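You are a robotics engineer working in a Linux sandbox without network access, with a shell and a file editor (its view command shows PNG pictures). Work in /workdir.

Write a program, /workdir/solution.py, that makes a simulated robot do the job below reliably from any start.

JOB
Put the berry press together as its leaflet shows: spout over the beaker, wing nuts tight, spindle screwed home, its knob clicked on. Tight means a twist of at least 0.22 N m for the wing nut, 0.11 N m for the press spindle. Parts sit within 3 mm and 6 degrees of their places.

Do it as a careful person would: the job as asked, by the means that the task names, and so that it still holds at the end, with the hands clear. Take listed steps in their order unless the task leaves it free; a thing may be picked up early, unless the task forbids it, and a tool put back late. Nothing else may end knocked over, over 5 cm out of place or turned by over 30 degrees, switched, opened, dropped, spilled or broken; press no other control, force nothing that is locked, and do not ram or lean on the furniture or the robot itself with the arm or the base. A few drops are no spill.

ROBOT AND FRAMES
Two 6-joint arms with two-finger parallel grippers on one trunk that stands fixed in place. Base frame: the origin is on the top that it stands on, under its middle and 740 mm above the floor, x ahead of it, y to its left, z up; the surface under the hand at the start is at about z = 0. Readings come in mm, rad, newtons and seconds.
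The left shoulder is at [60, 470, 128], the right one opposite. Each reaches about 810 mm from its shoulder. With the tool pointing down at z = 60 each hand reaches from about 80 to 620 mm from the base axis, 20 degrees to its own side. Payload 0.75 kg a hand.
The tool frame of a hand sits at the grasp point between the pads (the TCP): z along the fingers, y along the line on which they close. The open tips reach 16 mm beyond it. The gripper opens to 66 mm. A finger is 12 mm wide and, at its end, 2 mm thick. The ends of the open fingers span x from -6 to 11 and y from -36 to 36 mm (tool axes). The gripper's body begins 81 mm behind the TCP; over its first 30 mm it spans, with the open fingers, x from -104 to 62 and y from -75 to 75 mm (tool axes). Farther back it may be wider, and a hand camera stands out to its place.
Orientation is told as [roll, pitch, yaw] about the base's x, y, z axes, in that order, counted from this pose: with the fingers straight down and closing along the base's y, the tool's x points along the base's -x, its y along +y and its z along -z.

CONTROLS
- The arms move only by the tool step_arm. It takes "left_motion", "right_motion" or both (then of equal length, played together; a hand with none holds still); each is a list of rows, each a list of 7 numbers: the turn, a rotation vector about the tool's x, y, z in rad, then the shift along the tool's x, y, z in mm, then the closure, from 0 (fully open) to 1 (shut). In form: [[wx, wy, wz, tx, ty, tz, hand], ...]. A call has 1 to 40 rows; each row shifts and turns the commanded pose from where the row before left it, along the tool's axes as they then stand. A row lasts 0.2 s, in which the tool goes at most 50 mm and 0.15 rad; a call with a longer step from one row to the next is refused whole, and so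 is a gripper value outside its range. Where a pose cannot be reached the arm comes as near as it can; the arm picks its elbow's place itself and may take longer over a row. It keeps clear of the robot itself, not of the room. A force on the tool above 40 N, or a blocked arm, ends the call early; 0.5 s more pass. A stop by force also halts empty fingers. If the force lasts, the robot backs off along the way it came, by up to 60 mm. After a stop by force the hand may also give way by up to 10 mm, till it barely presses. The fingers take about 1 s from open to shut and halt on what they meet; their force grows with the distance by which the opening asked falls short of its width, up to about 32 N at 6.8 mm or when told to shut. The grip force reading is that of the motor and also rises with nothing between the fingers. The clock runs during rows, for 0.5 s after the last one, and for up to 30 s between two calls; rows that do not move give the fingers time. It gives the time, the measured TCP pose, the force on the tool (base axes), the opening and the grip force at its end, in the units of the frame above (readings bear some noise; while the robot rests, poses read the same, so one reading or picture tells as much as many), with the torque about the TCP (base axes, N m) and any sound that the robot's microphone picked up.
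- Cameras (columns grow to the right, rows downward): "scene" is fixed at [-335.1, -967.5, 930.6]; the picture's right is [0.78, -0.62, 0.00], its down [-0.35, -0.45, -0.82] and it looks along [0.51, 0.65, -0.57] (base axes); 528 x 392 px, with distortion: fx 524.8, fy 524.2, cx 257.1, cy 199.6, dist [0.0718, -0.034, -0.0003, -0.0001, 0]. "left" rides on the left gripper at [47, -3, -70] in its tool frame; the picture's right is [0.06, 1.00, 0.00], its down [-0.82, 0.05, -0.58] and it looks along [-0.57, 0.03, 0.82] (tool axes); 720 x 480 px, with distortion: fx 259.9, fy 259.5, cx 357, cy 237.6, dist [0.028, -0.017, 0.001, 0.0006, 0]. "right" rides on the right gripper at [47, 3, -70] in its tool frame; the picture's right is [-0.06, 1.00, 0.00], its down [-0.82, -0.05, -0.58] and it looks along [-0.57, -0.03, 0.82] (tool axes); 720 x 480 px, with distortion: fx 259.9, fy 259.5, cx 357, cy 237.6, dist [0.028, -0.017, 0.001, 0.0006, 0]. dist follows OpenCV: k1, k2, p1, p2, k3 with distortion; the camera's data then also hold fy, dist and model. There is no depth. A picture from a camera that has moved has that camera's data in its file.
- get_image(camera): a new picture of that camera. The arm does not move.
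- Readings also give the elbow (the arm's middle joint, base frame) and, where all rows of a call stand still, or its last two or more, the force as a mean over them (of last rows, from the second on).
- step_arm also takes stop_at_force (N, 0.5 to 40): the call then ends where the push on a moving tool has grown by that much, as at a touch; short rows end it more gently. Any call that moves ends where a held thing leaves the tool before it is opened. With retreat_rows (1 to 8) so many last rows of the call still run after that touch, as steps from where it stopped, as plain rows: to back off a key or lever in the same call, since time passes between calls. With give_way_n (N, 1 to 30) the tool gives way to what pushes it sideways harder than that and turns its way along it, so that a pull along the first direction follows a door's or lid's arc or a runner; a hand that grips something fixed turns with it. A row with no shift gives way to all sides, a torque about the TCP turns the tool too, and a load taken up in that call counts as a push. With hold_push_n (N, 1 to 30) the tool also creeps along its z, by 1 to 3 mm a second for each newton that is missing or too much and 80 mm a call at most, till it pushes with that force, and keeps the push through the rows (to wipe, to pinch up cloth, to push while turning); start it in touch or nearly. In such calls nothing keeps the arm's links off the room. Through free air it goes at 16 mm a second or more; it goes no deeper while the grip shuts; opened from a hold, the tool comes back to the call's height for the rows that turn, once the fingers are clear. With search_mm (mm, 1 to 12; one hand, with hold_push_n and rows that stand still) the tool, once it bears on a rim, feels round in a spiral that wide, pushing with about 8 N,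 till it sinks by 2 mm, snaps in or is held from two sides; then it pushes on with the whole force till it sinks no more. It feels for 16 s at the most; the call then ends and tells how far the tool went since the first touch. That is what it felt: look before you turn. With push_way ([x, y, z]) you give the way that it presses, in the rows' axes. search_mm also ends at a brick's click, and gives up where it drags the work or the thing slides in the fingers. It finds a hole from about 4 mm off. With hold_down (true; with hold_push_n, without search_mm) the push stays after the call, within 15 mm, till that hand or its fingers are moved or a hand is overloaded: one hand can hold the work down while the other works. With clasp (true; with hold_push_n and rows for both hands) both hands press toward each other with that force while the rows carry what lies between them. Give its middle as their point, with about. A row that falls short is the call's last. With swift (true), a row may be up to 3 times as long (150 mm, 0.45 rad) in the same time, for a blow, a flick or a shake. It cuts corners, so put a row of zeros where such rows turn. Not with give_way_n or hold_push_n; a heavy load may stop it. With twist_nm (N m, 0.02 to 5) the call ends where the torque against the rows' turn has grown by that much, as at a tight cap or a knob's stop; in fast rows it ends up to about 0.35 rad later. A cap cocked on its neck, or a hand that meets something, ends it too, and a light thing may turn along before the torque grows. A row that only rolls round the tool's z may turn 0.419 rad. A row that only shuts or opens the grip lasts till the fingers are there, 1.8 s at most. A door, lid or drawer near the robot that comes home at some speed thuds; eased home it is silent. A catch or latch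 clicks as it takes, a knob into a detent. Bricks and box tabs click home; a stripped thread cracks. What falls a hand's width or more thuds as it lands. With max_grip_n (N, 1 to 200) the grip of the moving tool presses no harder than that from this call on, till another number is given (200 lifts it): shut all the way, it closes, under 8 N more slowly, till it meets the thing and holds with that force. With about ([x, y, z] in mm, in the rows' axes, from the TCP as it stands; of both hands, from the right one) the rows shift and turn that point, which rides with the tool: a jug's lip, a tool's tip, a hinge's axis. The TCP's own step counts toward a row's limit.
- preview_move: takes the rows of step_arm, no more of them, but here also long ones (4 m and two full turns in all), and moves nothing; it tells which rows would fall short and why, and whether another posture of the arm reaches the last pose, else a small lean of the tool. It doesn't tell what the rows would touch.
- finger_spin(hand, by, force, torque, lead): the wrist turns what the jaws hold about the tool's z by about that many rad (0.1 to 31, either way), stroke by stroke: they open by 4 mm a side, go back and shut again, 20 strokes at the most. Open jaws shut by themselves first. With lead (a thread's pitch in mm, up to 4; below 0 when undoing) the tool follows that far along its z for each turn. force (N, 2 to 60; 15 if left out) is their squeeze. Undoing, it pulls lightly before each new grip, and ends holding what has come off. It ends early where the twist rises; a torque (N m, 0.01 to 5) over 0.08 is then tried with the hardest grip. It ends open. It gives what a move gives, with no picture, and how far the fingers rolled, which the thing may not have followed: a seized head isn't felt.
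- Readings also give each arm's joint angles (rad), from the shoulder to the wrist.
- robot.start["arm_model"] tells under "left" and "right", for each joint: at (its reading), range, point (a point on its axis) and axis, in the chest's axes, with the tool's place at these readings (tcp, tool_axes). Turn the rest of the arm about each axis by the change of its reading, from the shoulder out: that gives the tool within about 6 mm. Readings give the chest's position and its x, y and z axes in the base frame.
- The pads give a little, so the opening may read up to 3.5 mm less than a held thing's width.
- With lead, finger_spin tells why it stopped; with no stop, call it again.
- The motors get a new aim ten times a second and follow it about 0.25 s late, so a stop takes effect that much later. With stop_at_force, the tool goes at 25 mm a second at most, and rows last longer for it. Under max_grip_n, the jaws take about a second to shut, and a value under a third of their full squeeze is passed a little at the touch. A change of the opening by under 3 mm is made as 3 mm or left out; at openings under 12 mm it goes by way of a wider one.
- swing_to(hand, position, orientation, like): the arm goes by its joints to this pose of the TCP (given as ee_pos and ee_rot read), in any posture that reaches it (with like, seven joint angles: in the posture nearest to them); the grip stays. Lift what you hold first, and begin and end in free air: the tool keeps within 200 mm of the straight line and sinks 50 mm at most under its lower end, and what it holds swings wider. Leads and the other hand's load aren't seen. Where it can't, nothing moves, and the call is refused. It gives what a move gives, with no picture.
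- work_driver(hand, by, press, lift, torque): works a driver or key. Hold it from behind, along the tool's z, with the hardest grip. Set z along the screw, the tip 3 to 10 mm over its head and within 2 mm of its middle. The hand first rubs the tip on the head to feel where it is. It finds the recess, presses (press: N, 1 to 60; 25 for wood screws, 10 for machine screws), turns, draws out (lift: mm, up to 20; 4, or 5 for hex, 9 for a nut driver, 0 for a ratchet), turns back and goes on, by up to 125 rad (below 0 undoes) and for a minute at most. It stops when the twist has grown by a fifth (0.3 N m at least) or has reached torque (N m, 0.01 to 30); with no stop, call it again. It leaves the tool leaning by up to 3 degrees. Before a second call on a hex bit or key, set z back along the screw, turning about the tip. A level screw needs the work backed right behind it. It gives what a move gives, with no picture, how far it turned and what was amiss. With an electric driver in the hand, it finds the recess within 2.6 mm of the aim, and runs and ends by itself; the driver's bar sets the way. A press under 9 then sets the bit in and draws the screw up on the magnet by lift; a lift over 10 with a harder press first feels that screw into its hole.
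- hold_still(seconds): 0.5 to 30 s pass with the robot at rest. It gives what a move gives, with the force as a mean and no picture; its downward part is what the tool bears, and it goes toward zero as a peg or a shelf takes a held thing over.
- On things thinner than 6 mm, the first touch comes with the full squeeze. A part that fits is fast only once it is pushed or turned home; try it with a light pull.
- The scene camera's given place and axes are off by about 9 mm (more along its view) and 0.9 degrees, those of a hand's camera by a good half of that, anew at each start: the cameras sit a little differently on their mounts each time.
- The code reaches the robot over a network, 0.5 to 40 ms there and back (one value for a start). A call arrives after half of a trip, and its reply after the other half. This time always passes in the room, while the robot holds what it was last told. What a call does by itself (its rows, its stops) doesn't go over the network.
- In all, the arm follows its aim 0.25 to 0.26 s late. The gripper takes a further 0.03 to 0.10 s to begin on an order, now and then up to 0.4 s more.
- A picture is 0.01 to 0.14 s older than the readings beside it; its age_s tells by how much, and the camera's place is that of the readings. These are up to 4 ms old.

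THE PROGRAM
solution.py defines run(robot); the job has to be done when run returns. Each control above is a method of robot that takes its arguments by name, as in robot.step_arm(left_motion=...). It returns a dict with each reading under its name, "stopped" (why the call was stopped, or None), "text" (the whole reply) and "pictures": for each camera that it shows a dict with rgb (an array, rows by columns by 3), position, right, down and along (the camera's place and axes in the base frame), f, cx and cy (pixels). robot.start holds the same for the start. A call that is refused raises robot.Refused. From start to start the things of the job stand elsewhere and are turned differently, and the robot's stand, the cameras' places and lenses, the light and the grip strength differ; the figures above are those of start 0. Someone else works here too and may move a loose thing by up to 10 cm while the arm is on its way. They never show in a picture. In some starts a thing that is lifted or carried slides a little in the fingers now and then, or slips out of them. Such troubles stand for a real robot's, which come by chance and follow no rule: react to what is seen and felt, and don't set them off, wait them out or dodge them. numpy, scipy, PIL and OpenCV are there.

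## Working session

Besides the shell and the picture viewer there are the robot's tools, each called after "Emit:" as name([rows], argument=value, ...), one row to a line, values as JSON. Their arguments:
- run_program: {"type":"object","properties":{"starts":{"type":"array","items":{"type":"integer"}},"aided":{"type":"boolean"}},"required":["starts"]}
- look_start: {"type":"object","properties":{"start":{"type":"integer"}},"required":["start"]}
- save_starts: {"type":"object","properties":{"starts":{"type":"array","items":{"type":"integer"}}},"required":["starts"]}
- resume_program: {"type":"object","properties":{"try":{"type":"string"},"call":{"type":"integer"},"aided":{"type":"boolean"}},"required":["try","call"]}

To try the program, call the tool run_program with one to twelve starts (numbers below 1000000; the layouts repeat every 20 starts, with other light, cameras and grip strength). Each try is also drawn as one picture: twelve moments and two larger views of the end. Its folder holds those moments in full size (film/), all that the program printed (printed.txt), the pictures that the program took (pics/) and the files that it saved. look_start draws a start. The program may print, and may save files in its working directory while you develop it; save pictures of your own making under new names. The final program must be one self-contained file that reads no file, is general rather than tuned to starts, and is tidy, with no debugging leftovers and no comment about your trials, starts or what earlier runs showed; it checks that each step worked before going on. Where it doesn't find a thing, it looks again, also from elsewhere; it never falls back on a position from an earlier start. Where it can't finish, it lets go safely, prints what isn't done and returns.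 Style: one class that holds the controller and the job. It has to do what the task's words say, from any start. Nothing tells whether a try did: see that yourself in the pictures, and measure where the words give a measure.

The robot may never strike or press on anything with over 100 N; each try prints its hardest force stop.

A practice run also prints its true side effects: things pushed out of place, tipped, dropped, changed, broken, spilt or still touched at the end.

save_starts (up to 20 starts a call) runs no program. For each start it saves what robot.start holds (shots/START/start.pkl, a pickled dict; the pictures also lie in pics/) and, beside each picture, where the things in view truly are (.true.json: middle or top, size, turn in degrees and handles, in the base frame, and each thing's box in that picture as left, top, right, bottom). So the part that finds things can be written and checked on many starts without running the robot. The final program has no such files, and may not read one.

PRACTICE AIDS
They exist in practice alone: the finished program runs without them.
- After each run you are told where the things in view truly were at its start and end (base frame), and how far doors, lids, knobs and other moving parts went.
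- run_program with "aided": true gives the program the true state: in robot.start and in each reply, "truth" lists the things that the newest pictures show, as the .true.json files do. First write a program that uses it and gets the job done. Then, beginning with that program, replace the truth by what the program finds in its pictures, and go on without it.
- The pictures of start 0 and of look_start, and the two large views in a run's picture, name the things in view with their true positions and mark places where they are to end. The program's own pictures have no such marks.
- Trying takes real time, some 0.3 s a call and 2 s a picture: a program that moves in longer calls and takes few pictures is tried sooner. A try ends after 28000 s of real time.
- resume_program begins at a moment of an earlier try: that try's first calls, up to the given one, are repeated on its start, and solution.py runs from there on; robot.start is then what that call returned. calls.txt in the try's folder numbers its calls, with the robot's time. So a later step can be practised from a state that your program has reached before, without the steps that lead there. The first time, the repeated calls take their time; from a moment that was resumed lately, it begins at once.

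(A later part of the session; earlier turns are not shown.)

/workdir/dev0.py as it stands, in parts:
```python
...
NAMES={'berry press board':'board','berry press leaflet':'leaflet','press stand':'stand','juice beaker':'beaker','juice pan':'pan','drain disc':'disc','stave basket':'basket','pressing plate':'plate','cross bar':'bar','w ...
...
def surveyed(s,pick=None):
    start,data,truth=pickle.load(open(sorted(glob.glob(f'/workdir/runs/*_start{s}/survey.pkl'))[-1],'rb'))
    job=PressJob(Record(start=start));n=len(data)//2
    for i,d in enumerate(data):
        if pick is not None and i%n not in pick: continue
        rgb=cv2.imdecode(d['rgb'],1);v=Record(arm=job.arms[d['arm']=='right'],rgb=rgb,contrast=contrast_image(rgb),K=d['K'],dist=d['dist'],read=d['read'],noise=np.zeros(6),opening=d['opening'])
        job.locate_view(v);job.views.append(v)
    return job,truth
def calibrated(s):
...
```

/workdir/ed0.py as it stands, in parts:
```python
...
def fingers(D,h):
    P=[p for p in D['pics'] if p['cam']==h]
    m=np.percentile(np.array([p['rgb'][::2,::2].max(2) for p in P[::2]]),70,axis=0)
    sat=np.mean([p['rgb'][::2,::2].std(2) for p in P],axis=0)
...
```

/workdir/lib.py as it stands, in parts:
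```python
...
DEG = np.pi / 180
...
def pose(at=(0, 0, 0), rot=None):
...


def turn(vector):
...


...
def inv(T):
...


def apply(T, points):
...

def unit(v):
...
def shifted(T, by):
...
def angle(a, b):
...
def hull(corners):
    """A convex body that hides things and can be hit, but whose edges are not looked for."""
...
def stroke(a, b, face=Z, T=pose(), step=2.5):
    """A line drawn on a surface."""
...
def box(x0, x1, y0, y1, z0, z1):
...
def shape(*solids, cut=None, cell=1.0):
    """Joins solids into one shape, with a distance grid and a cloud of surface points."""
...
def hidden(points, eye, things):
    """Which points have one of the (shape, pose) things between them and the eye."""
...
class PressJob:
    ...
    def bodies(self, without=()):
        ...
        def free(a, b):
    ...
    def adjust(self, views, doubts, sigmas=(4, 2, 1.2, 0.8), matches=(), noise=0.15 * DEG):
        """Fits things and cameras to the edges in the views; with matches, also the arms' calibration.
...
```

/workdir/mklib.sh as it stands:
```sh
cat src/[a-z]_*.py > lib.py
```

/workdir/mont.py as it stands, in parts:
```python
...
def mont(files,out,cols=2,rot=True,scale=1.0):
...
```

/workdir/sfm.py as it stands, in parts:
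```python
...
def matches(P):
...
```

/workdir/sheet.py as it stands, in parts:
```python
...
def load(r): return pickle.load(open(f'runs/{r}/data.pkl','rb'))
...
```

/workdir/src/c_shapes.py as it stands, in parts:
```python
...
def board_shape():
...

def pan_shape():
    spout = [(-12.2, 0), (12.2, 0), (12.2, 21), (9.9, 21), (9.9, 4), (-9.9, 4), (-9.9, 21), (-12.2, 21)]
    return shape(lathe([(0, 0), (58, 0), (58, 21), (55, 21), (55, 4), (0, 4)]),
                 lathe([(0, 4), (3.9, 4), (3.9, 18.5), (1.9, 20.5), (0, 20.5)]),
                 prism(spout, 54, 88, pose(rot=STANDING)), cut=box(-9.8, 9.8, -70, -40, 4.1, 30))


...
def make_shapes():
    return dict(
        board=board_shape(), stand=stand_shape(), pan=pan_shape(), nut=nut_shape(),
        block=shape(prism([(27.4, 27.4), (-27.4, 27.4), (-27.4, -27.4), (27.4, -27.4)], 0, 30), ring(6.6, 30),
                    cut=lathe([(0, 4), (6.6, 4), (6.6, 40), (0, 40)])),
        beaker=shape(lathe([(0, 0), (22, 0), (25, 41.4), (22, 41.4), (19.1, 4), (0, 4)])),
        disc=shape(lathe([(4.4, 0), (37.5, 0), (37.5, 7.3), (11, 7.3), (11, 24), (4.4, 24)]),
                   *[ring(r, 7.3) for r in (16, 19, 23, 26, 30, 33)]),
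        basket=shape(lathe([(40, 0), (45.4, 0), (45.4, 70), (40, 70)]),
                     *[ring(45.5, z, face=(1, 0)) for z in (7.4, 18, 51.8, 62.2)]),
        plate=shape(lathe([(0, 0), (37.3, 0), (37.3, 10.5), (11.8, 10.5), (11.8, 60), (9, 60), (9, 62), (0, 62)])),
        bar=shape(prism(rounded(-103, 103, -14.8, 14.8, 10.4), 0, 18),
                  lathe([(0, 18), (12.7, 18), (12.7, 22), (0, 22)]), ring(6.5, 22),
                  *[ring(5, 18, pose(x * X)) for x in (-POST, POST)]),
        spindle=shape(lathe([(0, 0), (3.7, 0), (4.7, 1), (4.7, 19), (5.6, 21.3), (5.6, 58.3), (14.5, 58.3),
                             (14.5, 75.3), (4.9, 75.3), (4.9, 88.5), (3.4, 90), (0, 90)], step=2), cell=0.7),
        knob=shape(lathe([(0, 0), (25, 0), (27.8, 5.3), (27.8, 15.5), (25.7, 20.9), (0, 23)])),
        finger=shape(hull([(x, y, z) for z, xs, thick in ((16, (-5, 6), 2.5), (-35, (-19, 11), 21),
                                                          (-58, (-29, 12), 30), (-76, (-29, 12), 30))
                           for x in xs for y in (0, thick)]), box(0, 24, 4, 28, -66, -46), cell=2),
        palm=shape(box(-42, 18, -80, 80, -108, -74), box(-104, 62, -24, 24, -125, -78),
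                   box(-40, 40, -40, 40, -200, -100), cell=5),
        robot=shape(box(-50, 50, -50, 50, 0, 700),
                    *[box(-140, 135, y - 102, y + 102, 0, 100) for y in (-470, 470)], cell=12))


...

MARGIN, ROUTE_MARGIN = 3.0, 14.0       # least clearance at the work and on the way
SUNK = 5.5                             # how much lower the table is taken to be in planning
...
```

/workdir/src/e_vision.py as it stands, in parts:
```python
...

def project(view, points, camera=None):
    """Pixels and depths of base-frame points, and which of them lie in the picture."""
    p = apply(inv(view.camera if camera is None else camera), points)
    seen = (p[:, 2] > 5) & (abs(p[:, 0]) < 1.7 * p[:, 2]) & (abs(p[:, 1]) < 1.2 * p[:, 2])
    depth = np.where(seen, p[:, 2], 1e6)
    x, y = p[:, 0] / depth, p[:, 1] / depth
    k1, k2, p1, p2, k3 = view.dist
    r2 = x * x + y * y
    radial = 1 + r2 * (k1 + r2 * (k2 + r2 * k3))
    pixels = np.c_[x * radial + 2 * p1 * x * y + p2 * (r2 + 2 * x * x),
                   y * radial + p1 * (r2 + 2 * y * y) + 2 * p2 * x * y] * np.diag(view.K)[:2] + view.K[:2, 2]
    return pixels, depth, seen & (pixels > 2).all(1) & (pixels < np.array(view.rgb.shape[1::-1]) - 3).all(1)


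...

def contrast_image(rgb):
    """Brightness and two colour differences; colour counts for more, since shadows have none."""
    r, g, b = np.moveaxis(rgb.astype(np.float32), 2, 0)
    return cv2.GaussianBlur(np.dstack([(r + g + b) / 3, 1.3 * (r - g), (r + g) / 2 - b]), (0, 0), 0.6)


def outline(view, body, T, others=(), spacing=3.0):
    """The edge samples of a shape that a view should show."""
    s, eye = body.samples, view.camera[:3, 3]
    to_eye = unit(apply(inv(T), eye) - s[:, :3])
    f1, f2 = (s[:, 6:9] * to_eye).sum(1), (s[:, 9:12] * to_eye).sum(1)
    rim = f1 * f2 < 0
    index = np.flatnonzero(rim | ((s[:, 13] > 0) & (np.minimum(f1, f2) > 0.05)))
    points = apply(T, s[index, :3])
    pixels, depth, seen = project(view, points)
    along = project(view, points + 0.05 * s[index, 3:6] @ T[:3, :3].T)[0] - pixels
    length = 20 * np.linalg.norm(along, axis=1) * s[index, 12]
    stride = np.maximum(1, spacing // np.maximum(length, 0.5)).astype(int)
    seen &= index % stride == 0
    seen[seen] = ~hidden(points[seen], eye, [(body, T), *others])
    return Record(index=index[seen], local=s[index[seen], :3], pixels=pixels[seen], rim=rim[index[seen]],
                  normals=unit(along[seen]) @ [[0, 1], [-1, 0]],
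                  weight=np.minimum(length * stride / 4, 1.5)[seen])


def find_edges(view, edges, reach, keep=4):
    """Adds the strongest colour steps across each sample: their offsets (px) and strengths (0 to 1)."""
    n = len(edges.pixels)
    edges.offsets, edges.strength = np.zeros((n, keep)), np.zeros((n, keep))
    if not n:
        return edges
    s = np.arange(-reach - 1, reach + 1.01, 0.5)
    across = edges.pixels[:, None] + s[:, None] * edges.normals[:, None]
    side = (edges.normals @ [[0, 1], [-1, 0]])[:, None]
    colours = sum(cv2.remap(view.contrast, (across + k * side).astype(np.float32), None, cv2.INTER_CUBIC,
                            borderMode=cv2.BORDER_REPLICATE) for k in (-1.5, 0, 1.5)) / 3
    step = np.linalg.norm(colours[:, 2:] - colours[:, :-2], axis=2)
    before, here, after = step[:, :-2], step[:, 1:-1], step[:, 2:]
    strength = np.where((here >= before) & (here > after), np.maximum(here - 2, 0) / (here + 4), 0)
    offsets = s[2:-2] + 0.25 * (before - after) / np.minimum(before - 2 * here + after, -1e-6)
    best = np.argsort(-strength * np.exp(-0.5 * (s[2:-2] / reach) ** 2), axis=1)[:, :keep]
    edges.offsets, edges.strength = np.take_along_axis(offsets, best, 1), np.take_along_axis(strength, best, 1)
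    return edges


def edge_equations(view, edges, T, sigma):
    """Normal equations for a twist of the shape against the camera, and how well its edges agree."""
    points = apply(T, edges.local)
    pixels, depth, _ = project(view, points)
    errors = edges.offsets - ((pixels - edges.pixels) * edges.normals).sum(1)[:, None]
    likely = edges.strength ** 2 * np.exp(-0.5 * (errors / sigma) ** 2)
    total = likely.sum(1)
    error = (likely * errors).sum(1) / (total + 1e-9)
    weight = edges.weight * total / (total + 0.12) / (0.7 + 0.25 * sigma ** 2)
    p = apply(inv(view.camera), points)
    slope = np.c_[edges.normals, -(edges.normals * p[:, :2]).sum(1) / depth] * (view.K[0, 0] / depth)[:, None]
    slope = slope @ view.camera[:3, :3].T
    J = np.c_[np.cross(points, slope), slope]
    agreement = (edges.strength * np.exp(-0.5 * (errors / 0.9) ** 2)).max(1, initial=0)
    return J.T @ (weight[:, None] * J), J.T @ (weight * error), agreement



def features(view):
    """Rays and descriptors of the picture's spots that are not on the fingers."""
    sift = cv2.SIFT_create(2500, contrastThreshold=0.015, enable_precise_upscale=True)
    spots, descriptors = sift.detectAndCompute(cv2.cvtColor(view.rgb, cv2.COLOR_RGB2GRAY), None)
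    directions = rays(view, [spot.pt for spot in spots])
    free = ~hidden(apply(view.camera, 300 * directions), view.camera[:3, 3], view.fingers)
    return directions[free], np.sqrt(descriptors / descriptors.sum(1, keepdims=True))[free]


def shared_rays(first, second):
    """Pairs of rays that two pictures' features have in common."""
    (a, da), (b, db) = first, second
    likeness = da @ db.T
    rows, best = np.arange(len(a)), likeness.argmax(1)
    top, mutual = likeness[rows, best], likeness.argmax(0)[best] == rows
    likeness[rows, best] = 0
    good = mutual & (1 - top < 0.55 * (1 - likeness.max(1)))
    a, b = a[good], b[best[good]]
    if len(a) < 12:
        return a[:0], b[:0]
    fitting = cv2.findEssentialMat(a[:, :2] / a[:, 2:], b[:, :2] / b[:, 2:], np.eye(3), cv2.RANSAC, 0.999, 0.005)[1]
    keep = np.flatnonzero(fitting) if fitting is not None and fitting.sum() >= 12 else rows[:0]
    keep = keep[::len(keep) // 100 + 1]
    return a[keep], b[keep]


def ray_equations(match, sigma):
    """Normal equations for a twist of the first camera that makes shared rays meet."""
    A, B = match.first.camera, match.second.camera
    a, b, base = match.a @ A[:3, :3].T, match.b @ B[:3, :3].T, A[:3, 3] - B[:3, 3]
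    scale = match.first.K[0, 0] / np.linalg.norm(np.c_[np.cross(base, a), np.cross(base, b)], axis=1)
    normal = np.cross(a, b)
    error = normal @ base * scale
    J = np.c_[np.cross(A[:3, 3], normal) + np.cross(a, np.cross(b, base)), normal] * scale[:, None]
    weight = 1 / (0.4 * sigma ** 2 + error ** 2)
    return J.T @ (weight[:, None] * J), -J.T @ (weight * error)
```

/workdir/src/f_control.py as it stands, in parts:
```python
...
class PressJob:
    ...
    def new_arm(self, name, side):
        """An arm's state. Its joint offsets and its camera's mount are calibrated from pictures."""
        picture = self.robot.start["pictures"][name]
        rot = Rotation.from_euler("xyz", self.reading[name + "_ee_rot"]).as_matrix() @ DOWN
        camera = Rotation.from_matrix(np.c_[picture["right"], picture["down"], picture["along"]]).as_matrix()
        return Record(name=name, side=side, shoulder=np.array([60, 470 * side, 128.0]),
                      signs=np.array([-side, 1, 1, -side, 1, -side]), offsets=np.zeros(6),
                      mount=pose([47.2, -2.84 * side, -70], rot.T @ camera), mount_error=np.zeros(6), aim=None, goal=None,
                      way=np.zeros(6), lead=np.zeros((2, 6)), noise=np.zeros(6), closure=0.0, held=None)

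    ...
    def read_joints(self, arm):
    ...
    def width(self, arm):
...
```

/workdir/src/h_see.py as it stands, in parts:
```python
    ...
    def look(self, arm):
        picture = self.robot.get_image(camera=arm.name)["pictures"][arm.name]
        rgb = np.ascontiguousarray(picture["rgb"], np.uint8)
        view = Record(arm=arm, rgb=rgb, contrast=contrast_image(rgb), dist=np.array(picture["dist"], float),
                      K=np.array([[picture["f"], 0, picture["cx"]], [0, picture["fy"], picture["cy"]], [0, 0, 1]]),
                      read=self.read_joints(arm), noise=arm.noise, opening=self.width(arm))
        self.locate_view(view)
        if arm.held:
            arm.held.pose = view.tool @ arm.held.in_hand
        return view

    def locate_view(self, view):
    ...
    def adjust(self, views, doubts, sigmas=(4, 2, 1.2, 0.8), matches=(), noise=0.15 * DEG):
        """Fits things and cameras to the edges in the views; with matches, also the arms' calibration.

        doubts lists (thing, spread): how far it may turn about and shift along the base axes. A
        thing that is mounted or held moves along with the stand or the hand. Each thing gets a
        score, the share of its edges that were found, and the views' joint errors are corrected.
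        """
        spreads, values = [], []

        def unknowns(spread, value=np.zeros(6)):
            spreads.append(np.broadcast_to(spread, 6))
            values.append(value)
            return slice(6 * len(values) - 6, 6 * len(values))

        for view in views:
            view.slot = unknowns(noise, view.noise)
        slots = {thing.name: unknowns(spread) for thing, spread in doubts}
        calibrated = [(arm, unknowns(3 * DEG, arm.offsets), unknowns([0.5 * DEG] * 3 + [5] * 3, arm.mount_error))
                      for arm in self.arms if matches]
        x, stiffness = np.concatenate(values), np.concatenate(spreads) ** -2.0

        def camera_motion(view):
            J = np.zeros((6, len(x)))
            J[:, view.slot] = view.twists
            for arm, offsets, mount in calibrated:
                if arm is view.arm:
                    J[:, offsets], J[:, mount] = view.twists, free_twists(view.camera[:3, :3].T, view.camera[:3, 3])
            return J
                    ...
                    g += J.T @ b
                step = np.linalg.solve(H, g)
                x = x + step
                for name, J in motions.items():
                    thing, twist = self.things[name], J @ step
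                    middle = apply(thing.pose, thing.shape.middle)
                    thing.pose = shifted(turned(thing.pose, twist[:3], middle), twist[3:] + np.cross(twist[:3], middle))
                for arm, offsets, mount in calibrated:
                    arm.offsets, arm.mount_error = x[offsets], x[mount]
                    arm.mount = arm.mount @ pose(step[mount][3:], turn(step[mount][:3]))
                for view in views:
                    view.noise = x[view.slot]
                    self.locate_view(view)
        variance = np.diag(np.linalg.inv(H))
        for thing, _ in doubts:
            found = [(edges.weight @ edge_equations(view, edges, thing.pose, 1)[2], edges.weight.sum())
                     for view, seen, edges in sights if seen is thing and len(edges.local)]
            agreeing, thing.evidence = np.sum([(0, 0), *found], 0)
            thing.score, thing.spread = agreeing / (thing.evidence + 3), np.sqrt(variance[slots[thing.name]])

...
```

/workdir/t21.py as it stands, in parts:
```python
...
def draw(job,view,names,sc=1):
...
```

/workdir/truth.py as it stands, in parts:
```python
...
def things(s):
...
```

```bash
cd /workdir; python3 - <<'E'
import re
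p='src/e_vision.py';s=open(p).read()
a=s.index('def project(');b=s.index('def contrast_image')
s=s[:a]+'''def new_view(picture, **state):
    """A picture freed of distortion, with the state of the arm that took it."""
    K = np.array([[picture["f"], 0, picture["cx"]], [0, picture["fy"], picture["cy"]], [0, 0, 1]])
    rgb = np.ascontiguousarray(picture["rgb"], np.uint8)
    maps = cv2.initUndistortRectifyMap(K, np.array(picture["dist"], float), None, K, rgb.shape[1::-1], cv2.CV_32FC1)
    rgb = cv2.remap(rgb, *maps, cv2.INTER_LANCZOS4, borderMode=cv2.BORDER_REPLICATE)
    return Record(rgb=rgb, contrast=contrast_image(rgb), focal=np.diag(K)[:2], centre=K[:2, 2],
                  size=np.array(rgb.shape[1::-1]), **state)


def project(view, points):
    """Pixels and depths of base-frame points, and which of them lie in the picture."""
    p = apply(inv(view.camera), points)
    depth = np.maximum(p[:, 2], 1)
    pixels = p[:, :2] / depth[:, None] * view.focal + view.centre
    return pixels, depth, (depth > 5) & (pixels > 4).all(1) & (pixels < view.size - 5).all(1)


def rays(view, pixels):
    """Unit rays in the camera's frame."""
    return unit(np.c_[(pixels - view.centre) / view.focal, np.ones(len(pixels))])


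def sampled(image, pixels):
    return cv2.remap(image, pixels.astype(np.float32), None, cv2.INTER_LINEAR)


def free_pixels(view, bodies, level):
    """A mask of the pixels whose rays come down to a level without meeting the fingers or the bodies."""
    coarse = view.size // 6
    pixels = (np.indices(coarse[::-1]).reshape(2, -1).T[:, ::-1] + 0.5) * view.size / coarse
    eye, ways = view.camera[:3, 3], rays(view, pixels) @ view.camera[:3, :3].T
    ends = eye + ways * np.minimum((eye[2] - level) / np.maximum(-ways[:, 2:], 1e-3), 1000)
    blocked = hidden(ends, eye, view.fingers + bodies).reshape(coarse[::-1]).astype(np.float32)
    return cv2.resize(blocked, tuple(view.size)) < 0.05


'''+s[b:]
a=s.index('def outline(');b=s.index('def find_edges')
s=s[:a]+'''def facing(body, T, eye):
    """The indices of the samples that make an edge as seen from the eye."""
    s = body.samples
    to_eye = unit(apply(inv(T), eye) - s[:, :3])
    f1, f2 = (s[:, 6:9] * to_eye).sum(1), (s[:, 9:12] * to_eye).sum(1)
    return np.flatnonzero((f1 * f2 < 0) | ((s[:, 13] > 0) & (np.minimum(f1, f2) > 0.05)))


def outline(view, body, T, others=(), spacing=3.0):
    """The edge samples of a shape that a view should show."""
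    s, eye = body.samples, view.camera[:3, 3]
    index = facing(body, T, eye)
    points = apply(T, s[index, :3])
    pixels, depth, seen = project(view, points)
    along = project(view, points + 0.05 * s[index, 3:6] @ T[:3, :3].T)[0] - pixels
    length = 20 * np.linalg.norm(along, axis=1) * s[index, 12]
    stride = np.maximum(1, spacing // np.maximum(length, 0.5)).astype(int)
    seen &= index % stride == 0
    seen[seen] = ~hidden(points[seen], eye, [(body, T), *others])
    return Record(local=s[index[seen], :3], pixels=pixels[seen], normals=unit(along[seen]) @ [[0, 1], [-1, 0]],
                  weight=np.minimum(length * stride / 4, 1.5)[seen])


'''+s[b:]
s=s.replace("(view.K[0, 0] / depth)","(view.focal[0] / depth)").replace("match.first.K[0, 0]","match.first.focal[0]")
a=s.index('\ndef features(');b=s.index('def shared_rays')
s=s[:a]+'''def edge_field(view):
    """Per pixel: the strength of a thin edge, and that times the cosine and sine of twice its direction."""
    dx, dy = (cv2.Sobel(view.contrast, cv2.CV_32F, *order, scale=1 / 8) for order in ((1, 0), (0, 1)))
    strongest = (dx * dx + dy * dy).argmax(2)[..., None]
    dx, dy = (np.take_along_axis(d, strongest, 2)[..., 0] for d in (dx, dy))
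    step, twice = np.hypot(dx, dy), 2 * np.arctan2(dx, -dy)
    thin = cv2.Canny((20 * dx).astype(np.int16), (20 * dy).astype(np.int16), 50, 90, L2gradient=True) > 0
    strength = thin * np.maximum(step - 2, 0) / (step + 4)
    return np.dstack([strength, strength * np.cos(twice), strength * np.sin(twice)]).astype(np.float32)


def colour_fit(view, colour):
    """How well each pixel's hue fits a colour, which glare may have paled."""
    logs = np.log(cv2.GaussianBlur(view.rgb, (0, 0), 1).astype(np.float32) + 8)
    hue, colour = logs[..., :2] - logs[..., 1:], np.array(colour, np.float32)
    share = np.clip(hue @ colour / (colour @ colour), 0.7, 1.4)[..., None]
    return np.exp(-0.5 * ((hue - share * colour) ** 2).sum(2) / (0.05 + 0.1 * np.linalg.norm(colour)) ** 2)


def edge_votes(view, field, body, T, shifts, most=70):
    """For each shift of a shape: the edge strength along its edges, and their length in free pixels."""
    eye, rot = view.camera[:3, 3], view.camera[:3, :3]
    s = body.samples[facing(body, T, eye)]
    s = s[np.searchsorted(np.cumsum(s[:, 12]), (np.arange(most) + 0.5) / most * s[:, 12].sum())]
    s = s[~hidden(apply(T, s[:, :3]), eye, [(body, T)])]
    if not len(s):
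        return np.zeros((2, len(shifts)))
    x, y, z = ((shifts @ rot).T[:, :, None] + apply(inv(view.camera) @ T, s[:, :3]).T[:, None]).astype(np.float32)
    tx, ty, tz = (s[:, 3:6] @ T[:3, :3].T @ rot).T.astype(np.float32)
    z = np.maximum(z, 1)
    x, y = x / z, y / z
    du, dv = tx - tz * x, ty - tz * y
    found = sampled(field, np.dstack([x, y]) * view.focal + view.centre)
    length = np.hypot(du, dv) + 1e-6
    weight = length * np.minimum(300 / z, 1.5)
    votes = (found[..., 1] * (du * du - dv * dv) + found[..., 2] * 2 * du * dv) / length ** 2
    return np.array([(weight * np.minimum(votes, 0.7)).sum(1), (weight * found[..., 0]).sum(1)]) / len(s)


def features(view):
    """Rays and descriptors of the picture's spots that are not on the fingers."""
    sift = cv2.SIFT_create(2500, contrastThreshold=0.015, enable_precise_upscale=True)
    spots, descriptors = sift.detectAndCompute(cv2.cvtColor(view.rgb, cv2.COLOR_RGB2GRAY),
                                               free_pixels(view, [], 0).astype(np.uint8))
    return rays(view, np.array([spot.pt for spot in spots])), np.sqrt(descriptors / descriptors.sum(1, keepdims=True))


'''+s[b:]
open(p,'w').write(s)

p='src/c_shapes.py';s=open(p).read()
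s=s.replace('''def pan_shape():''','''def leaflet_shape():
    face = [(-96.5, -210, 0), (-96.5, 210, 0), (56, 210, 265), (56, -210, 265)]
    return shape(hull(face + [(96.5, -210, 0), (96.5, 210, 0)]),
                 *[stroke(a, b, (-0.87, 0, 0.5), step=8) for a, b in zip(face, np.roll(face, 1, 0))], cell=8)


def pan_shape():''').replace("board=board_shape(), stand","board=board_shape(), leaflet=leaflet_shape(), stand")
open(p,'w').write(s)

p='src/h_see.py';s=open(p).read()
a=s.index('        picture = self.robot');b=s.index('        self.locate_view(view)')
s=s[:a]+'''        picture = self.robot.get_image(camera=arm.name)["pictures"][arm.name]
        view = new_view(picture, arm=arm, read=self.read_joints(arm), noise=arm.noise, opening=self.width(arm))
'''+s[b:]
s=s.replace('''        spreads, values = [], []

        def unknowns(spread, value=np.zeros(6)):
            spreads.append(np.broadcast_to(spread, 6))
            values.append(value)
            return slice(6 * len(values) - 6, 6 * len(values))

        for view in views:
            view.slot = unknowns(noise, view.noise)
''','''        spreads = []

        def unknowns(spread):
            spreads.append(np.broadcast_to(spread, 6))
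            return slice(6 * len(spreads) - 6, 6 * len(spreads))

        for view in views:
            view.slot = unknowns(noise)
''').replace('''unknowns(3 * DEG, arm.offsets), unknowns([0.5 * DEG] * 3 + [5] * 3, arm.mount_error))
                      for arm in self.arms if matches]
        x, stiffness = np.concatenate(values), np.concatenate(spreads) ** -2.0''','''unknowns(3 * DEG), unknowns([0.5 * DEG] * 3 + [5] * 3)) for arm in self.arms if matches]
        x, stiffness = np.zeros(6 * len(spreads)), np.concatenate(spreads) ** -2.0''').replace('''                    arm.offsets, arm.mount_error = x[offsets], x[mount]
''','''                    arm.offsets = arm.offsets + step[offsets]
''').replace("view.noise = x[view.slot]","view.noise = view.noise + step[view.slot]")
open(p,'w').write(s)
p='src/f_control.py';s=open(p).read()
s=s.replace(" mount_error=np.zeros(6),","")
open(p,'w').write(s)
p='dev0.py';s=open(p).read()
s=s.replace("v=Record(arm=job.arms[d['arm']=='right'],rgb=rgb,contrast=contrast_image(rgb),K=d['K'],dist=d['dist'],read","K=d['K'];v=new_view(dict(rgb=rgb,f=K[0,0],fy=K[1,1],cx=K[0,2],cy=K[1,2],dist=d['dist']),arm=job.arms[d['arm']=='right'],read")
open(p,'w').write(s)
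E
sh mklib.sh; cat > t22.py <<'E'
from dev0 import *
from mont import mont
job,truth=calibrated(3);out=[]
for i in (4,13):
    v=job.views[i];m=free_pixels(v,[],0);im=v.rgb[...,::-1].copy();e=cv2.Canny(m.astype(np.uint8)*255,10,20)>0;im=np.clip(im*1.0+25,0,255).astype(np.uint8);im[e]=(0,0,255);out.append(im)
    f=edge_field(v);out.append(np.dstack([f[...,0]*255]*3).astype(np.uint8))
mont(out,'v/m.png',2,True,1.0)
E
python3 t22.py; cat mont.py
```

```text
import cv2,sys,numpy as np
def mont(files,out,cols=2,rot=True,scale=1.0):
    L=[]
    for f in files:
        i=cv2.imread(f) if isinstance(f,str) else f
        if rot and i.shape[1]==720: i=i[::-1,::-1].copy()
        if scale!=1: i=cv2.resize(i,None,fx=scale,fy=scale,interpolation=cv2.INTER_AREA if scale<1 else cv2.INTER_CUBIC)
        if isinstance(f,str): cv2.putText(i,f.split('/')[-1][:-4],(3,14),0,.5,(0,255,255),1)
        L.append(i)
    h=max(i.shape[0] for i in L); w=max(i.shape[1] for i in L)
    L=[cv2.copyMakeBorder(i,0,h-i.shape[0],0,w-i.shape[1],0) for i in L]
    while len(L)%cols: L.append(np.zeros_like(L[0]))
    cv2.imwrite(out,np.vstack([np.hstack(L[r:r+cols]) for r in range(0,len(L),cols)]))
if __name__=='__main__':
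    mont(sys.argv[4:],sys.argv[1],int(sys.argv[2]),True,float(sys.argv[3]))
```

View /workdir/v/m.png

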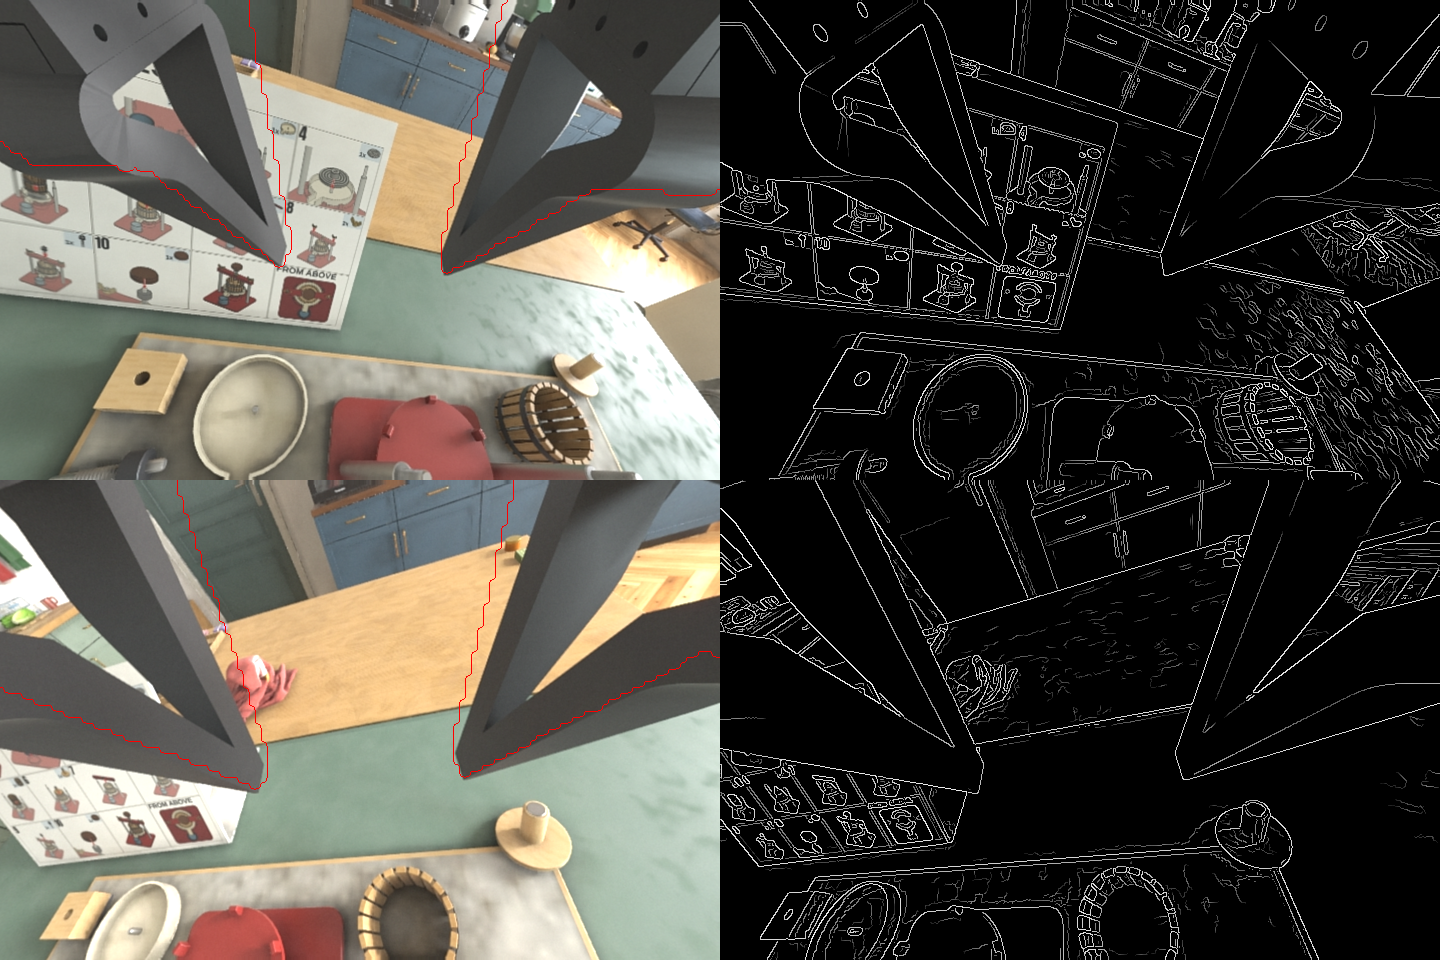

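```bash
cd /workdir; python3 - <<'E'
p='src/c_shapes.py';s=open(p).read()
s=s.replace("(-35, (-19, 11), 21),","(-35, (-16, 16), 21),").replace("(-58, (-29, 12), 30), (-76, (-29, 12), 30))","(-58, (-24, 20), 30), (-76, (-24, 20), 30))").replace("box(0, 24, 4, 28, -66, -46), cell=2)","box(0, 25, 4, 34, -66, -46), cell=2)")
open(p,'w').write(s)
E
sh mklib.sh; cat > t22.py <<'E'
from dev0 import *
from mont import mont
out=[]
for s in (3,8,11):
  job,truth=calibrated(s)
  for i in (4,13):
    v=job.views[i];m=free_pixels(v,[],0);im=v.rgb[...,::-1].copy();e=cv2.Canny(m.astype(np.uint8)*255,10,20)>0;im=np.clip(im*1.0+25,0,255).astype(np.uint8);im[e]=(0,0,255);out.append(im[120:]);print(v.arm.mount[:3,3])
mont(out,'v/m.png',2,True,.8)
E
python3 t22.py
```

```text
[ 58.9   -2.55 -77.17]
[ 40.93   1.28 -65.12]
[ 41.75  -1.37 -61.33]
[ 40.66   1.28 -71.63]
[ 46.12  -5.84 -63.36]
[ 45.28  -1.22 -67.38]
```

View /workdir/v/m.png

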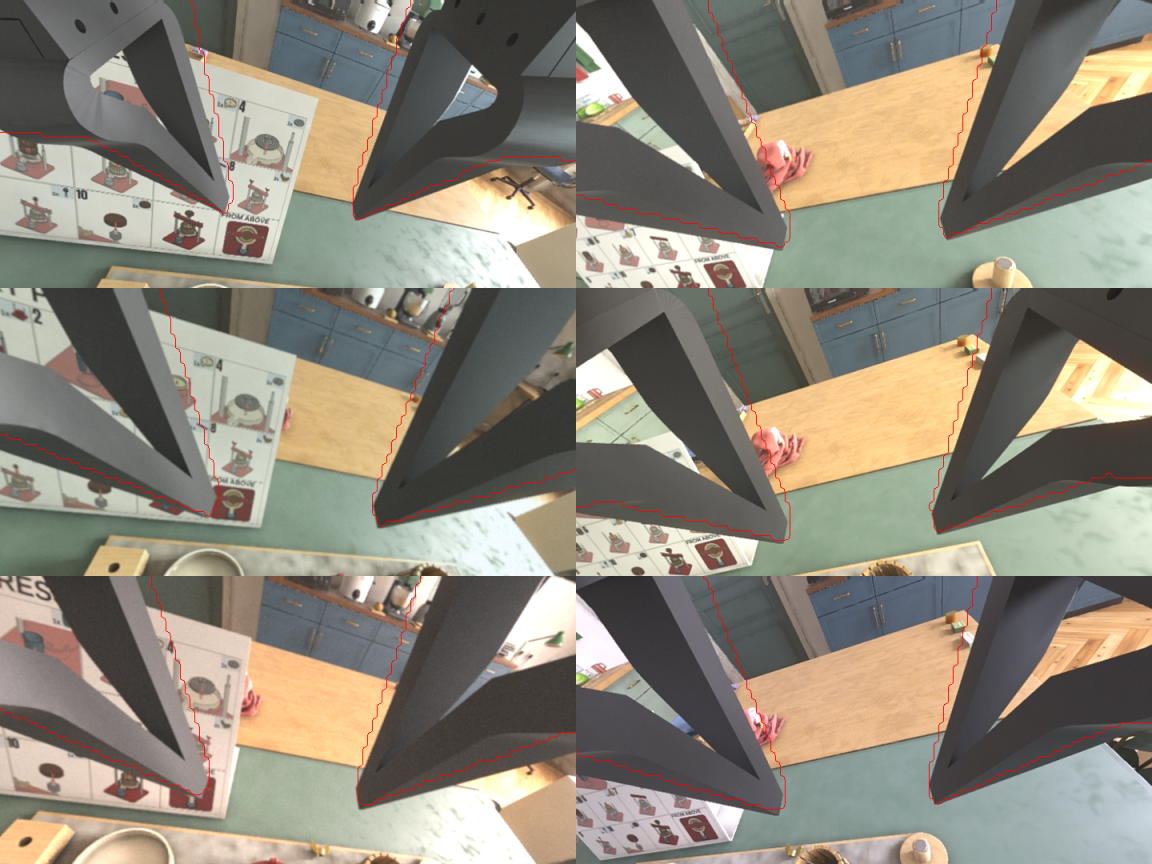

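```bash
cd /workdir
python3 - <<'E'
p='src/c_shapes.py';s=open(p).read()
s=s.replace('''MARGIN, ROUTE_MARGIN''','''
def lying(turns, tips=(0,), circle=360):
    """Orientations: tipped about the own x axis by some degrees, then turned in steps about the vertical."""
    return [turn(a * circle / turns * DEG * Z) @ turn(tip * DEG * X) for tip in tips for a in range(turns)]


# How each kind of thing looks, as logarithms of red over green and green over blue, and may lie.
FACING_US = [turn(a * DEG * Z) for a in range(-24, 25, 3)]
LOOKS = dict(
    board=Record(colour=None, turns=FACING_US), leaflet=Record(colour=None, turns=FACING_US),
    stand=Record(colour=(0.8, 0.09), turns=lying(60)), bar=Record(colour=(0.8, 0.09), turns=lying(40, circle=180)),
    basket=Record(colour=(0.22, 0.34), turns=lying(1)), beaker=Record(colour=(-0.21, -0.1), turns=lying(1)),
    plate=Record(colour=(0.14, 0.26), turns=lying(1)), block=Record(colour=(0.17, 0.35), turns=lying(8, circle=90)),
    knob=Record(colour=(0.28, 0.22), turns=lying(1)), pan=Record(colour=(0.06, 0.17), turns=lying(36)),
    disc=Record(colour=(0.02, 0.06), turns=lying(1)),
    nut=Record(colour=(0.19, 0.58), turns=lying(24, (70, 90, 115, 135)) + lying(12, (0, 180), 180)),
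    spindle=Record(colour=(0.01, 0.04), turns=lying(40, (72, 81, 90, 99))))
BOARD_TOP, BASE_TOP = 9.0, 20.0

MARGIN, ROUTE_MARGIN''')
open(p,'w').write(s)
E
cat > src/i_find.py <<'E'

    # ------------------------------------------------------------ finding

    def calibrate(self, views):
        """Fits the joint offsets and camera mounts so that the rays to shared features meet."""
        spots, self.matches = [features(view) for view in views], []
        for (first, a), (second, b) in combinations(zip(views, spots), 2):
            if first.camera[:3, 2] @ second.camera[:3, 2] > 0.3:
                a, b = shared_rays(a, b)
                if len(a):
                    self.matches.append(Record(first=first, second=second, a=a, b=b))
        self.adjust(views, [], (20, 10, 5, 2, 1, 0.8), self.matches, noise=0.1 * DEG)

    def likely_spots(self, thing, views, count):
        """Places on the table where the views show the thing's colour among short edges."""
        grid = np.stack(np.meshgrid(np.arange(40, 700, 6.0), np.arange(-640, 640, 6.0), [BOARD_TOP + 8], indexing="ij"), -1)[:, :, 0]
        total, weights = np.zeros(grid.shape[:2]), np.full(grid.shape[:2], 0.5)
        for view in views:
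            blurred = cv2.GaussianBlur(view.edges, (0, 0), 5)
            busy = np.sqrt(np.maximum(blurred[..., 0] - 0.9 * np.hypot(blurred[..., 1], blurred[..., 2]), 0))
            likely = cv2.GaussianBlur(colour_fit(view, LOOKS[thing.kind].colour) * busy * view.free, (0, 0), 2)
            pixels, depth, seen = project(view, grid.reshape(-1, 3))
            found = sampled(np.dstack([likely, view.free.astype(np.float32)]), pixels.reshape(*total.shape, 2))
            weight = (seen * np.minimum(300 / depth, 1.3) ** 2).reshape(total.shape)
            total += weight * found[..., 0]
            weights += weight * found[..., 1]
        rating = ndimage.gaussian_filter(total / weights, thing.shape.radius / 15)
        peaks = np.flatnonzero(rating == ndimage.maximum_filter(rating, 7))
        peaks = peaks[np.argsort(-rating.ravel()[peaks])[:count]]
        return grid.reshape(-1, 3)[peaks] * [1, 1, 0]

    def best_views(self, views, point, count):
        """The nearest views in which a point lies free."""
        def rating(view):
            pixels, depth, seen = project(view, [point])
            u, v = np.clip(pixels[0], 12, view.size - 13).astype(int)
            return seen[0] * view.free[v - 12:v + 13, u - 12:u + 13].mean() / (depth[0] + 150)

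        return sorted((view for view in views if rating(view)), key=rating, reverse=True)[:count]

    def search(self, thing, views, spot, reach, step, levels):
        """Tries the thing's likely orientations on a grid about a spot. Gives (votes, pose) for each."""
        shifts = np.array(list(product(*(np.arange(-r, r + 1, step) for r in reach), levels)))
        fields, board, turns = [], self.things["board"], LOOKS[thing.kind].turns
        for view in views:
            blur = np.clip(0.6 * step * view.focal[0] / np.linalg.norm(view.camera[:3, 3] - spot), 1.2, 6)
            field = 2.5 * blur * cv2.GaussianBlur(view.edges * view.free[..., None], (0, 0), blur)
            fields.append(np.dstack([view.free.astype(np.float32), field[..., 1:]]))
        if board.pose is not None and len(turns) < 40 and LOOKS[thing.kind].colour:
            local = apply(inv(board.pose), spot)
            margins = board.shape.high[:2] - abs(local[:2])
            side = abs(margins).argmin()
            if abs(margins[side]) < thing.shape.radius + 20:
                axis = np.cross(Z, np.sign(local[side]) * board.pose[:3, side])
                turns = [turn(tilt * DEG * axis) @ rot for tilt in (0, 12, 22) for rot in turns]
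        results = []
        for rot in turns:
            T = pose(spot - rot @ thing.shape.middle * [1, 1, 0] - (thing.shape.skin @ rot[2]).min() * Z, rot)
            votes, length = sum(edge_votes(view, field, thing.shape, T, shifts) for view, field in zip(views, fields))
            votes = votes / (length + 0.6 * length.max() + 0.2)
            results.append((votes.max(), shifted(T, shifts[votes.argmax()])))
        return sorted(results, key=lambda result: -result[0])

    def find(self, thing, views, levels=(0, BOARD_TOP)):
        """Looks for a thing all over the views and gives it the pose that fits best."""
        others, guesses = self.bodies([thing, self.things["board"]]), []
        for view in views:
            view.free = free_pixels(view, others, max(levels) + 3)
            view.edges = edge_field(view)
        if LOOKS[thing.kind].colour:
            size = max(thing.shape.radius, 60)
            for spot in self.likely_spots(thing, views, 5):
                near = self.best_views(views, spot + 20 * Z, 4)
                if near:
                    guesses += self.search(thing, near, spot, (0.45 * size, 0.45 * size), size / 20, levels)[:3]
        else:
            guesses = self.search(thing, views, 450 * X, (250, 500), 12, [0])
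        best = Record(score=0, pose=None)
        self.debug = []
        for votes, thing.pose in sorted(guesses, key=lambda guess: -guess[0])[:5]:
            near = self.best_views(views, apply(thing.pose, thing.shape.middle), 6) if LOOKS[thing.kind].colour else views
            self.adjust(near, [(thing, doubt(8, 6))], (5, 3, 2, 1.2, 0.8), noise=1e-6)
            self.debug.append((votes, thing.score, apply(thing.pose, thing.shape.middle)))
            if thing.score > best.score:
                best = Record(score=thing.score, pose=thing.pose)
        thing.pose, thing.score = best.pose, best.score
E
cat >> src/e_vision.py <<'E'


def doubt(degrees, mm, yaw=None, height=None):
    """How far a thing may be turned and shifted from where it is taken to be."""
    return np.array([degrees * DEG, degrees * DEG, (degrees if yaw is None else yaw) * DEG,
                     mm, mm, mm if height is None else height])
E
sh mklib.sh; cat > t23.py <<'E'
import os;os.environ['OMP_NUM_THREADS']='1'
from dev0 import *
import sys
cv2.setNumThreads(1)
ORDER='board leaflet stand bar basket beaker plate block knob pan disc nut nut2 spindle'.split()
def one(s):
    job,truth=calibrated(s);out=[];t0=time.time()
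    for n in ORDER: job.things[n]=Record(name=n,kind=n.rstrip('2'),shape=job.shapes[n.rstrip('2')],pose=None,base=None)
    for n in ORDER:
        th=job.things[n];t=time.time();job.find(th,job.views)
        c=apply(th.pose,th.shape.middle);T=[u for u in truth if NAMES[u['name']]==th.kind]
        if not T: out.append(f'{n}:? {th.score:.2f}');continue
        u=min(T,key=lambda u:np.linalg.norm(c-u['centre']));e=c-u['centre'];bad=np.linalg.norm(e)>(8 if n not in('leaflet','board') else 15) or abs(angle(th.pose[:3,2],Z)/DEG-u['tilt'])>8
        wrong=[d for d in job.debug if np.linalg.norm(d[2]-c)>30]
        line=f"{n} {th.score:.2f}/{max([d[1] for d in wrong],default=0):.2f} {np.linalg.norm(e):.0f}"
        if bad or V: line=f"\n   {'BAD ' if bad else ''}{line} e{e} tilt {angle(th.pose[:3,2],Z)/DEG:.0f}/{u['tilt']} {time.time()-t:.1f}s "+' '.join(f'({a:.2f},{b:.2f},{np.linalg.norm(p-u["centre"]):.0f})' for a,b,p in job.debug)+'\n' * (not V)
        out.append(line)
    pickle.dump({n:t.pose for n,t in job.things.items()},open(f'cal/found{s}.pkl','wb'))
    return f'{s} ({time.time()-t0:.0f}s): '+'; '.join(out)
if __name__=='__main__':
    from multiprocessing import Pool
    V=sys.argv[1]=='v'
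    with Pool(2) as p:
        for r in p.imap(one,[int(a) for a in sys.argv[2:]]): print(r,flush=True)
E
python3 t23.py v 0 3
```

```text
0 (85s): 
   BAD board 0.19/0.00 556 e[-143.18  536.76   10.65] tilt 3/0 12.2s (0.12,0.18,567) (0.11,0.19,556) (0.11,0.18,568) (0.10,0.18,558) (0.10,0.18,555); 
   leaflet 0.70/0.00 5 e[ 1.37 -0.34  4.4 ] tilt 1/0 7.8s (0.33,0.68,4) (0.31,0.70,5) (0.28,0.57,8) (0.24,0.69,4) (0.23,0.54,12); 
   stand 0.60/0.42 1 e[-0.22  1.02  1.03] tilt 0/0 5.5s (0.21,0.60,1) (0.16,0.42,60) (0.15,0.28,56) (0.08,0.15,815) (0.08,0.15,818); 
   BAD bar 0.39/0.36 94 e[ 0.2 94.4  2. ] tilt 2/0 5.0s (0.20,0.38,94) (0.18,0.39,94) (0.17,0.38,94) (0.16,0.36,519) (0.16,0.36,516); 
   basket 0.64/0.29 3 e[-0.56  0.67  2.59] tilt 0/0 2.8s (0.15,0.64,3) (0.12,0.64,3) (0.11,0.29,391) (0.09,0.62,3) (0.09,0.23,391); 
   beaker 0.75/0.31 2 e[ 1.62 -0.04  1.35] tilt 1/0 1.9s (0.34,0.75,2) (0.26,0.75,2) (0.24,0.75,2) (0.08,0.31,369) (0.05,0.20,918); 
   plate 0.65/0.26 2 e[-1.25  0.38  2.12] tilt 1/0 2.1s (0.25,0.65,2) (0.10,0.23,566) (0.10,0.26,650) (0.10,0.25,652) (0.10,0.23,565); 
   block 0.74/0.24 2 e[ 1.37 -0.08  2.07] tilt 1/0 3.1s (0.33,0.74,2) (0.26,0.74,2) (0.19,0.74,2) (0.09,0.24,168) (0.09,0.23,122); 
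   knob 0.60/0.30 2 e[-0.23  1.41  0.75] tilt 1/0 2.0s (0.31,0.60,2) (0.12,0.30,476) (0.11,0.25,495) (0.10,0.26,243) (0.09,0.24,495); 
   pan 0.69/0.31 1 e[0.29 0.16 0.93] tilt 0/0 7.6s (0.26,0.69,1) (0.22,0.68,1) (0.22,0.69,1) (0.11,0.31,109) (0.10,0.27,108); 
   disc 0.75/0.20 1 e[0.54 0.29 1.04] tilt 0/0 2.7s (0.37,0.75,1) (0.05,0.18,167) (0.05,0.20,270) (0.05,0.18,167) (0.04,0.18,274); 
   nut 0.61/0.42 2 e[0.64 0.57 1.64] tilt 89/90 9.7s (0.17,0.60,2) (0.14,0.60,2) (0.14,0.61,2) (0.11,0.28,283) (0.11,0.42,306); 
   BAD nut2 0.44/0.42 662 e[209.57 628.12   0.95] tilt 119/72 9.6s (0.11,0.28,28) (0.11,0.42,8) (0.11,0.22,27) (0.10,0.31,659) (0.09,0.44,662); 
   spindle 0.45/0.27 3 e[1.99 0.68 2.44] tilt 79/80 13.1s (0.16,0.45,3) (0.15,0.45,3) (0.14,0.45,2) (0.08,0.27,628) (0.08,0.26,337)
3 (85s): 
   BAD board 0.33/0.00 496 e[  28.74 -495.45    7.46] tilt 3/0 13.2s (0.14,0.29,498) (0.14,0.29,498) (0.14,0.28,498) (0.14,0.33,496) (0.13,0.26,499); 
   leaflet 0.61/0.00 4 e[ 2.59 -2.52 -0.35] tilt 1/0 7.8s (0.29,0.59,8) (0.27,0.59,8) (0.26,0.48,14) (0.21,0.48,14) (0.20,0.61,4); 
   stand 0.56/0.00 4 e[ 3.01 -1.79  0.16] tilt 0/0 7.3s (0.24,0.54,4) (0.18,0.54,4) (0.17,0.56,4) (0.12,0.00,427) (0.12,0.00,395); 
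   bar 0.73/0.53 3 e[ 2.65 -1.02  0.67] tilt 1/0 4.9s (0.28,0.73,3) (0.25,0.45,473) (0.22,0.53,634) (0.20,0.73,3) (0.20,0.40,92); 
   basket 0.62/0.19 3 e[ 2.7  -1.49  0.2 ] tilt 1/0 2.4s (0.18,0.62,3) (0.08,0.17,398) (0.08,0.16,398) (0.07,0.19,494) (0.06,0.14,166); 
   beaker 0.64/0.23 5 e[ 3.83 -2.88  1.68] tilt 23/22 1.8s (0.18,0.64,5) (0.09,0.16,940) (0.09,0.17,940) (0.08,0.23,972) (0.08,0.19,930); 
   plate 0.58/0.22 3 e[ 2.71 -0.8  -0.47] tilt 13/13 2.1s (0.15,0.58,3) (0.12,0.58,3) (0.10,0.30,6) (0.09,0.22,649) (0.07,0.16,546); 
   block 0.68/0.21 5 e[ 3.77 -3.19  0.95] tilt 2/0 2.5s (0.32,0.68,5) (0.18,0.68,5) (0.16,0.68,5) (0.09,0.21,170) (0.09,0.21,170); 
   knob 0.53/0.32 3 e[ 2.24 -1.4  -0.25] tilt 2/0 1.9s (0.24,0.53,3) (0.23,0.53,3) (0.22,0.53,3) (0.20,0.53,3) (0.04,0.32,197); 
   pan 0.62/0.00 4 e[ 2.81 -2.6   0.41] tilt 0/0 5.1s (0.28,0.62,4) (0.28,0.57,8) (0.28,0.62,4) (0.22,0.62,4) (0.21,0.62,4); 
   disc 0.68/0.14 4 e[ 3.21 -2.48  0.6 ] tilt 1/0 2.6s (0.39,0.68,4) (0.04,0.14,206) (0.03,0.12,316) (0.03,0.14,374) (0.03,0.12,295); 
   nut 0.64/0.60 3 e[ 2.65 -1.    1.68] tilt 93/90 10.3s (0.23,0.64,3) (0.20,0.64,3) (0.18,0.64,3) (0.17,0.60,146) (0.14,0.60,146); 
   nut2 0.60/0.43 4 e[ 3.27 -1.26  1.7 ] tilt 92/90 9.8s (0.17,0.60,4) (0.14,0.60,4) (0.13,0.60,4) (0.13,0.43,536) (0.13,0.41,539); 
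   spindle 0.46/0.26 4 e[ 3.53 -2.44  0.7 ] tilt 79/80 13.3s (0.15,0.45,4) (0.14,0.46,4) (0.13,0.44,5) (0.08,0.26,652) (0.08,0.26,650)
```

```bash
cd /workdir; cat > t24.py <<'E'
from dev0 import *
from mont import mont
from t21 import draw
from t23 import ORDER
s=0;job,truth=calibrated(s);F=pickle.load(open(f'cal/found{s}.pkl','rb'))
for n in ORDER: job.things[n]=Record(name=n,kind=n.rstrip('2'),shape=job.shapes[n.rstrip('2')],pose=None,base=None)
t=[t for t in truth if 'board' in t['name']][0];print(t)
b=job.things['board'];T=pose([*t['centre'][:2],0],turn(t['yaw']*DEG*Z))
for v in job.views: v.free=free_pixels(v,[],12);v.edges=edge_field(v)
b.pose=T;job.adjust(job.views,[(b,doubt(2,5))],noise=1e-6);print(b.score,b.pose)
mont([draw(job,job.views[i],['board']) for i in (1,4,12,16)],'v/m.png',2,True,.8)
E
python3 t24.py
```

```text
{'name': 'berry press board', 'centre': [347.0, -73.0, 5.0], 'size': [700.0, 300.0, 9.0], 'yaw': -90.0, 'tilt': 0, 'foot_top_z': [0.0, 9.0]}
0.6098104410541696 [[ -0.     1.     0.   347.47]
 [ -1.    -0.    -0.   -72.91]
 [ -0.    -0.     1.    -0.18]
 [  0.     0.     0.     1.  ]]
```

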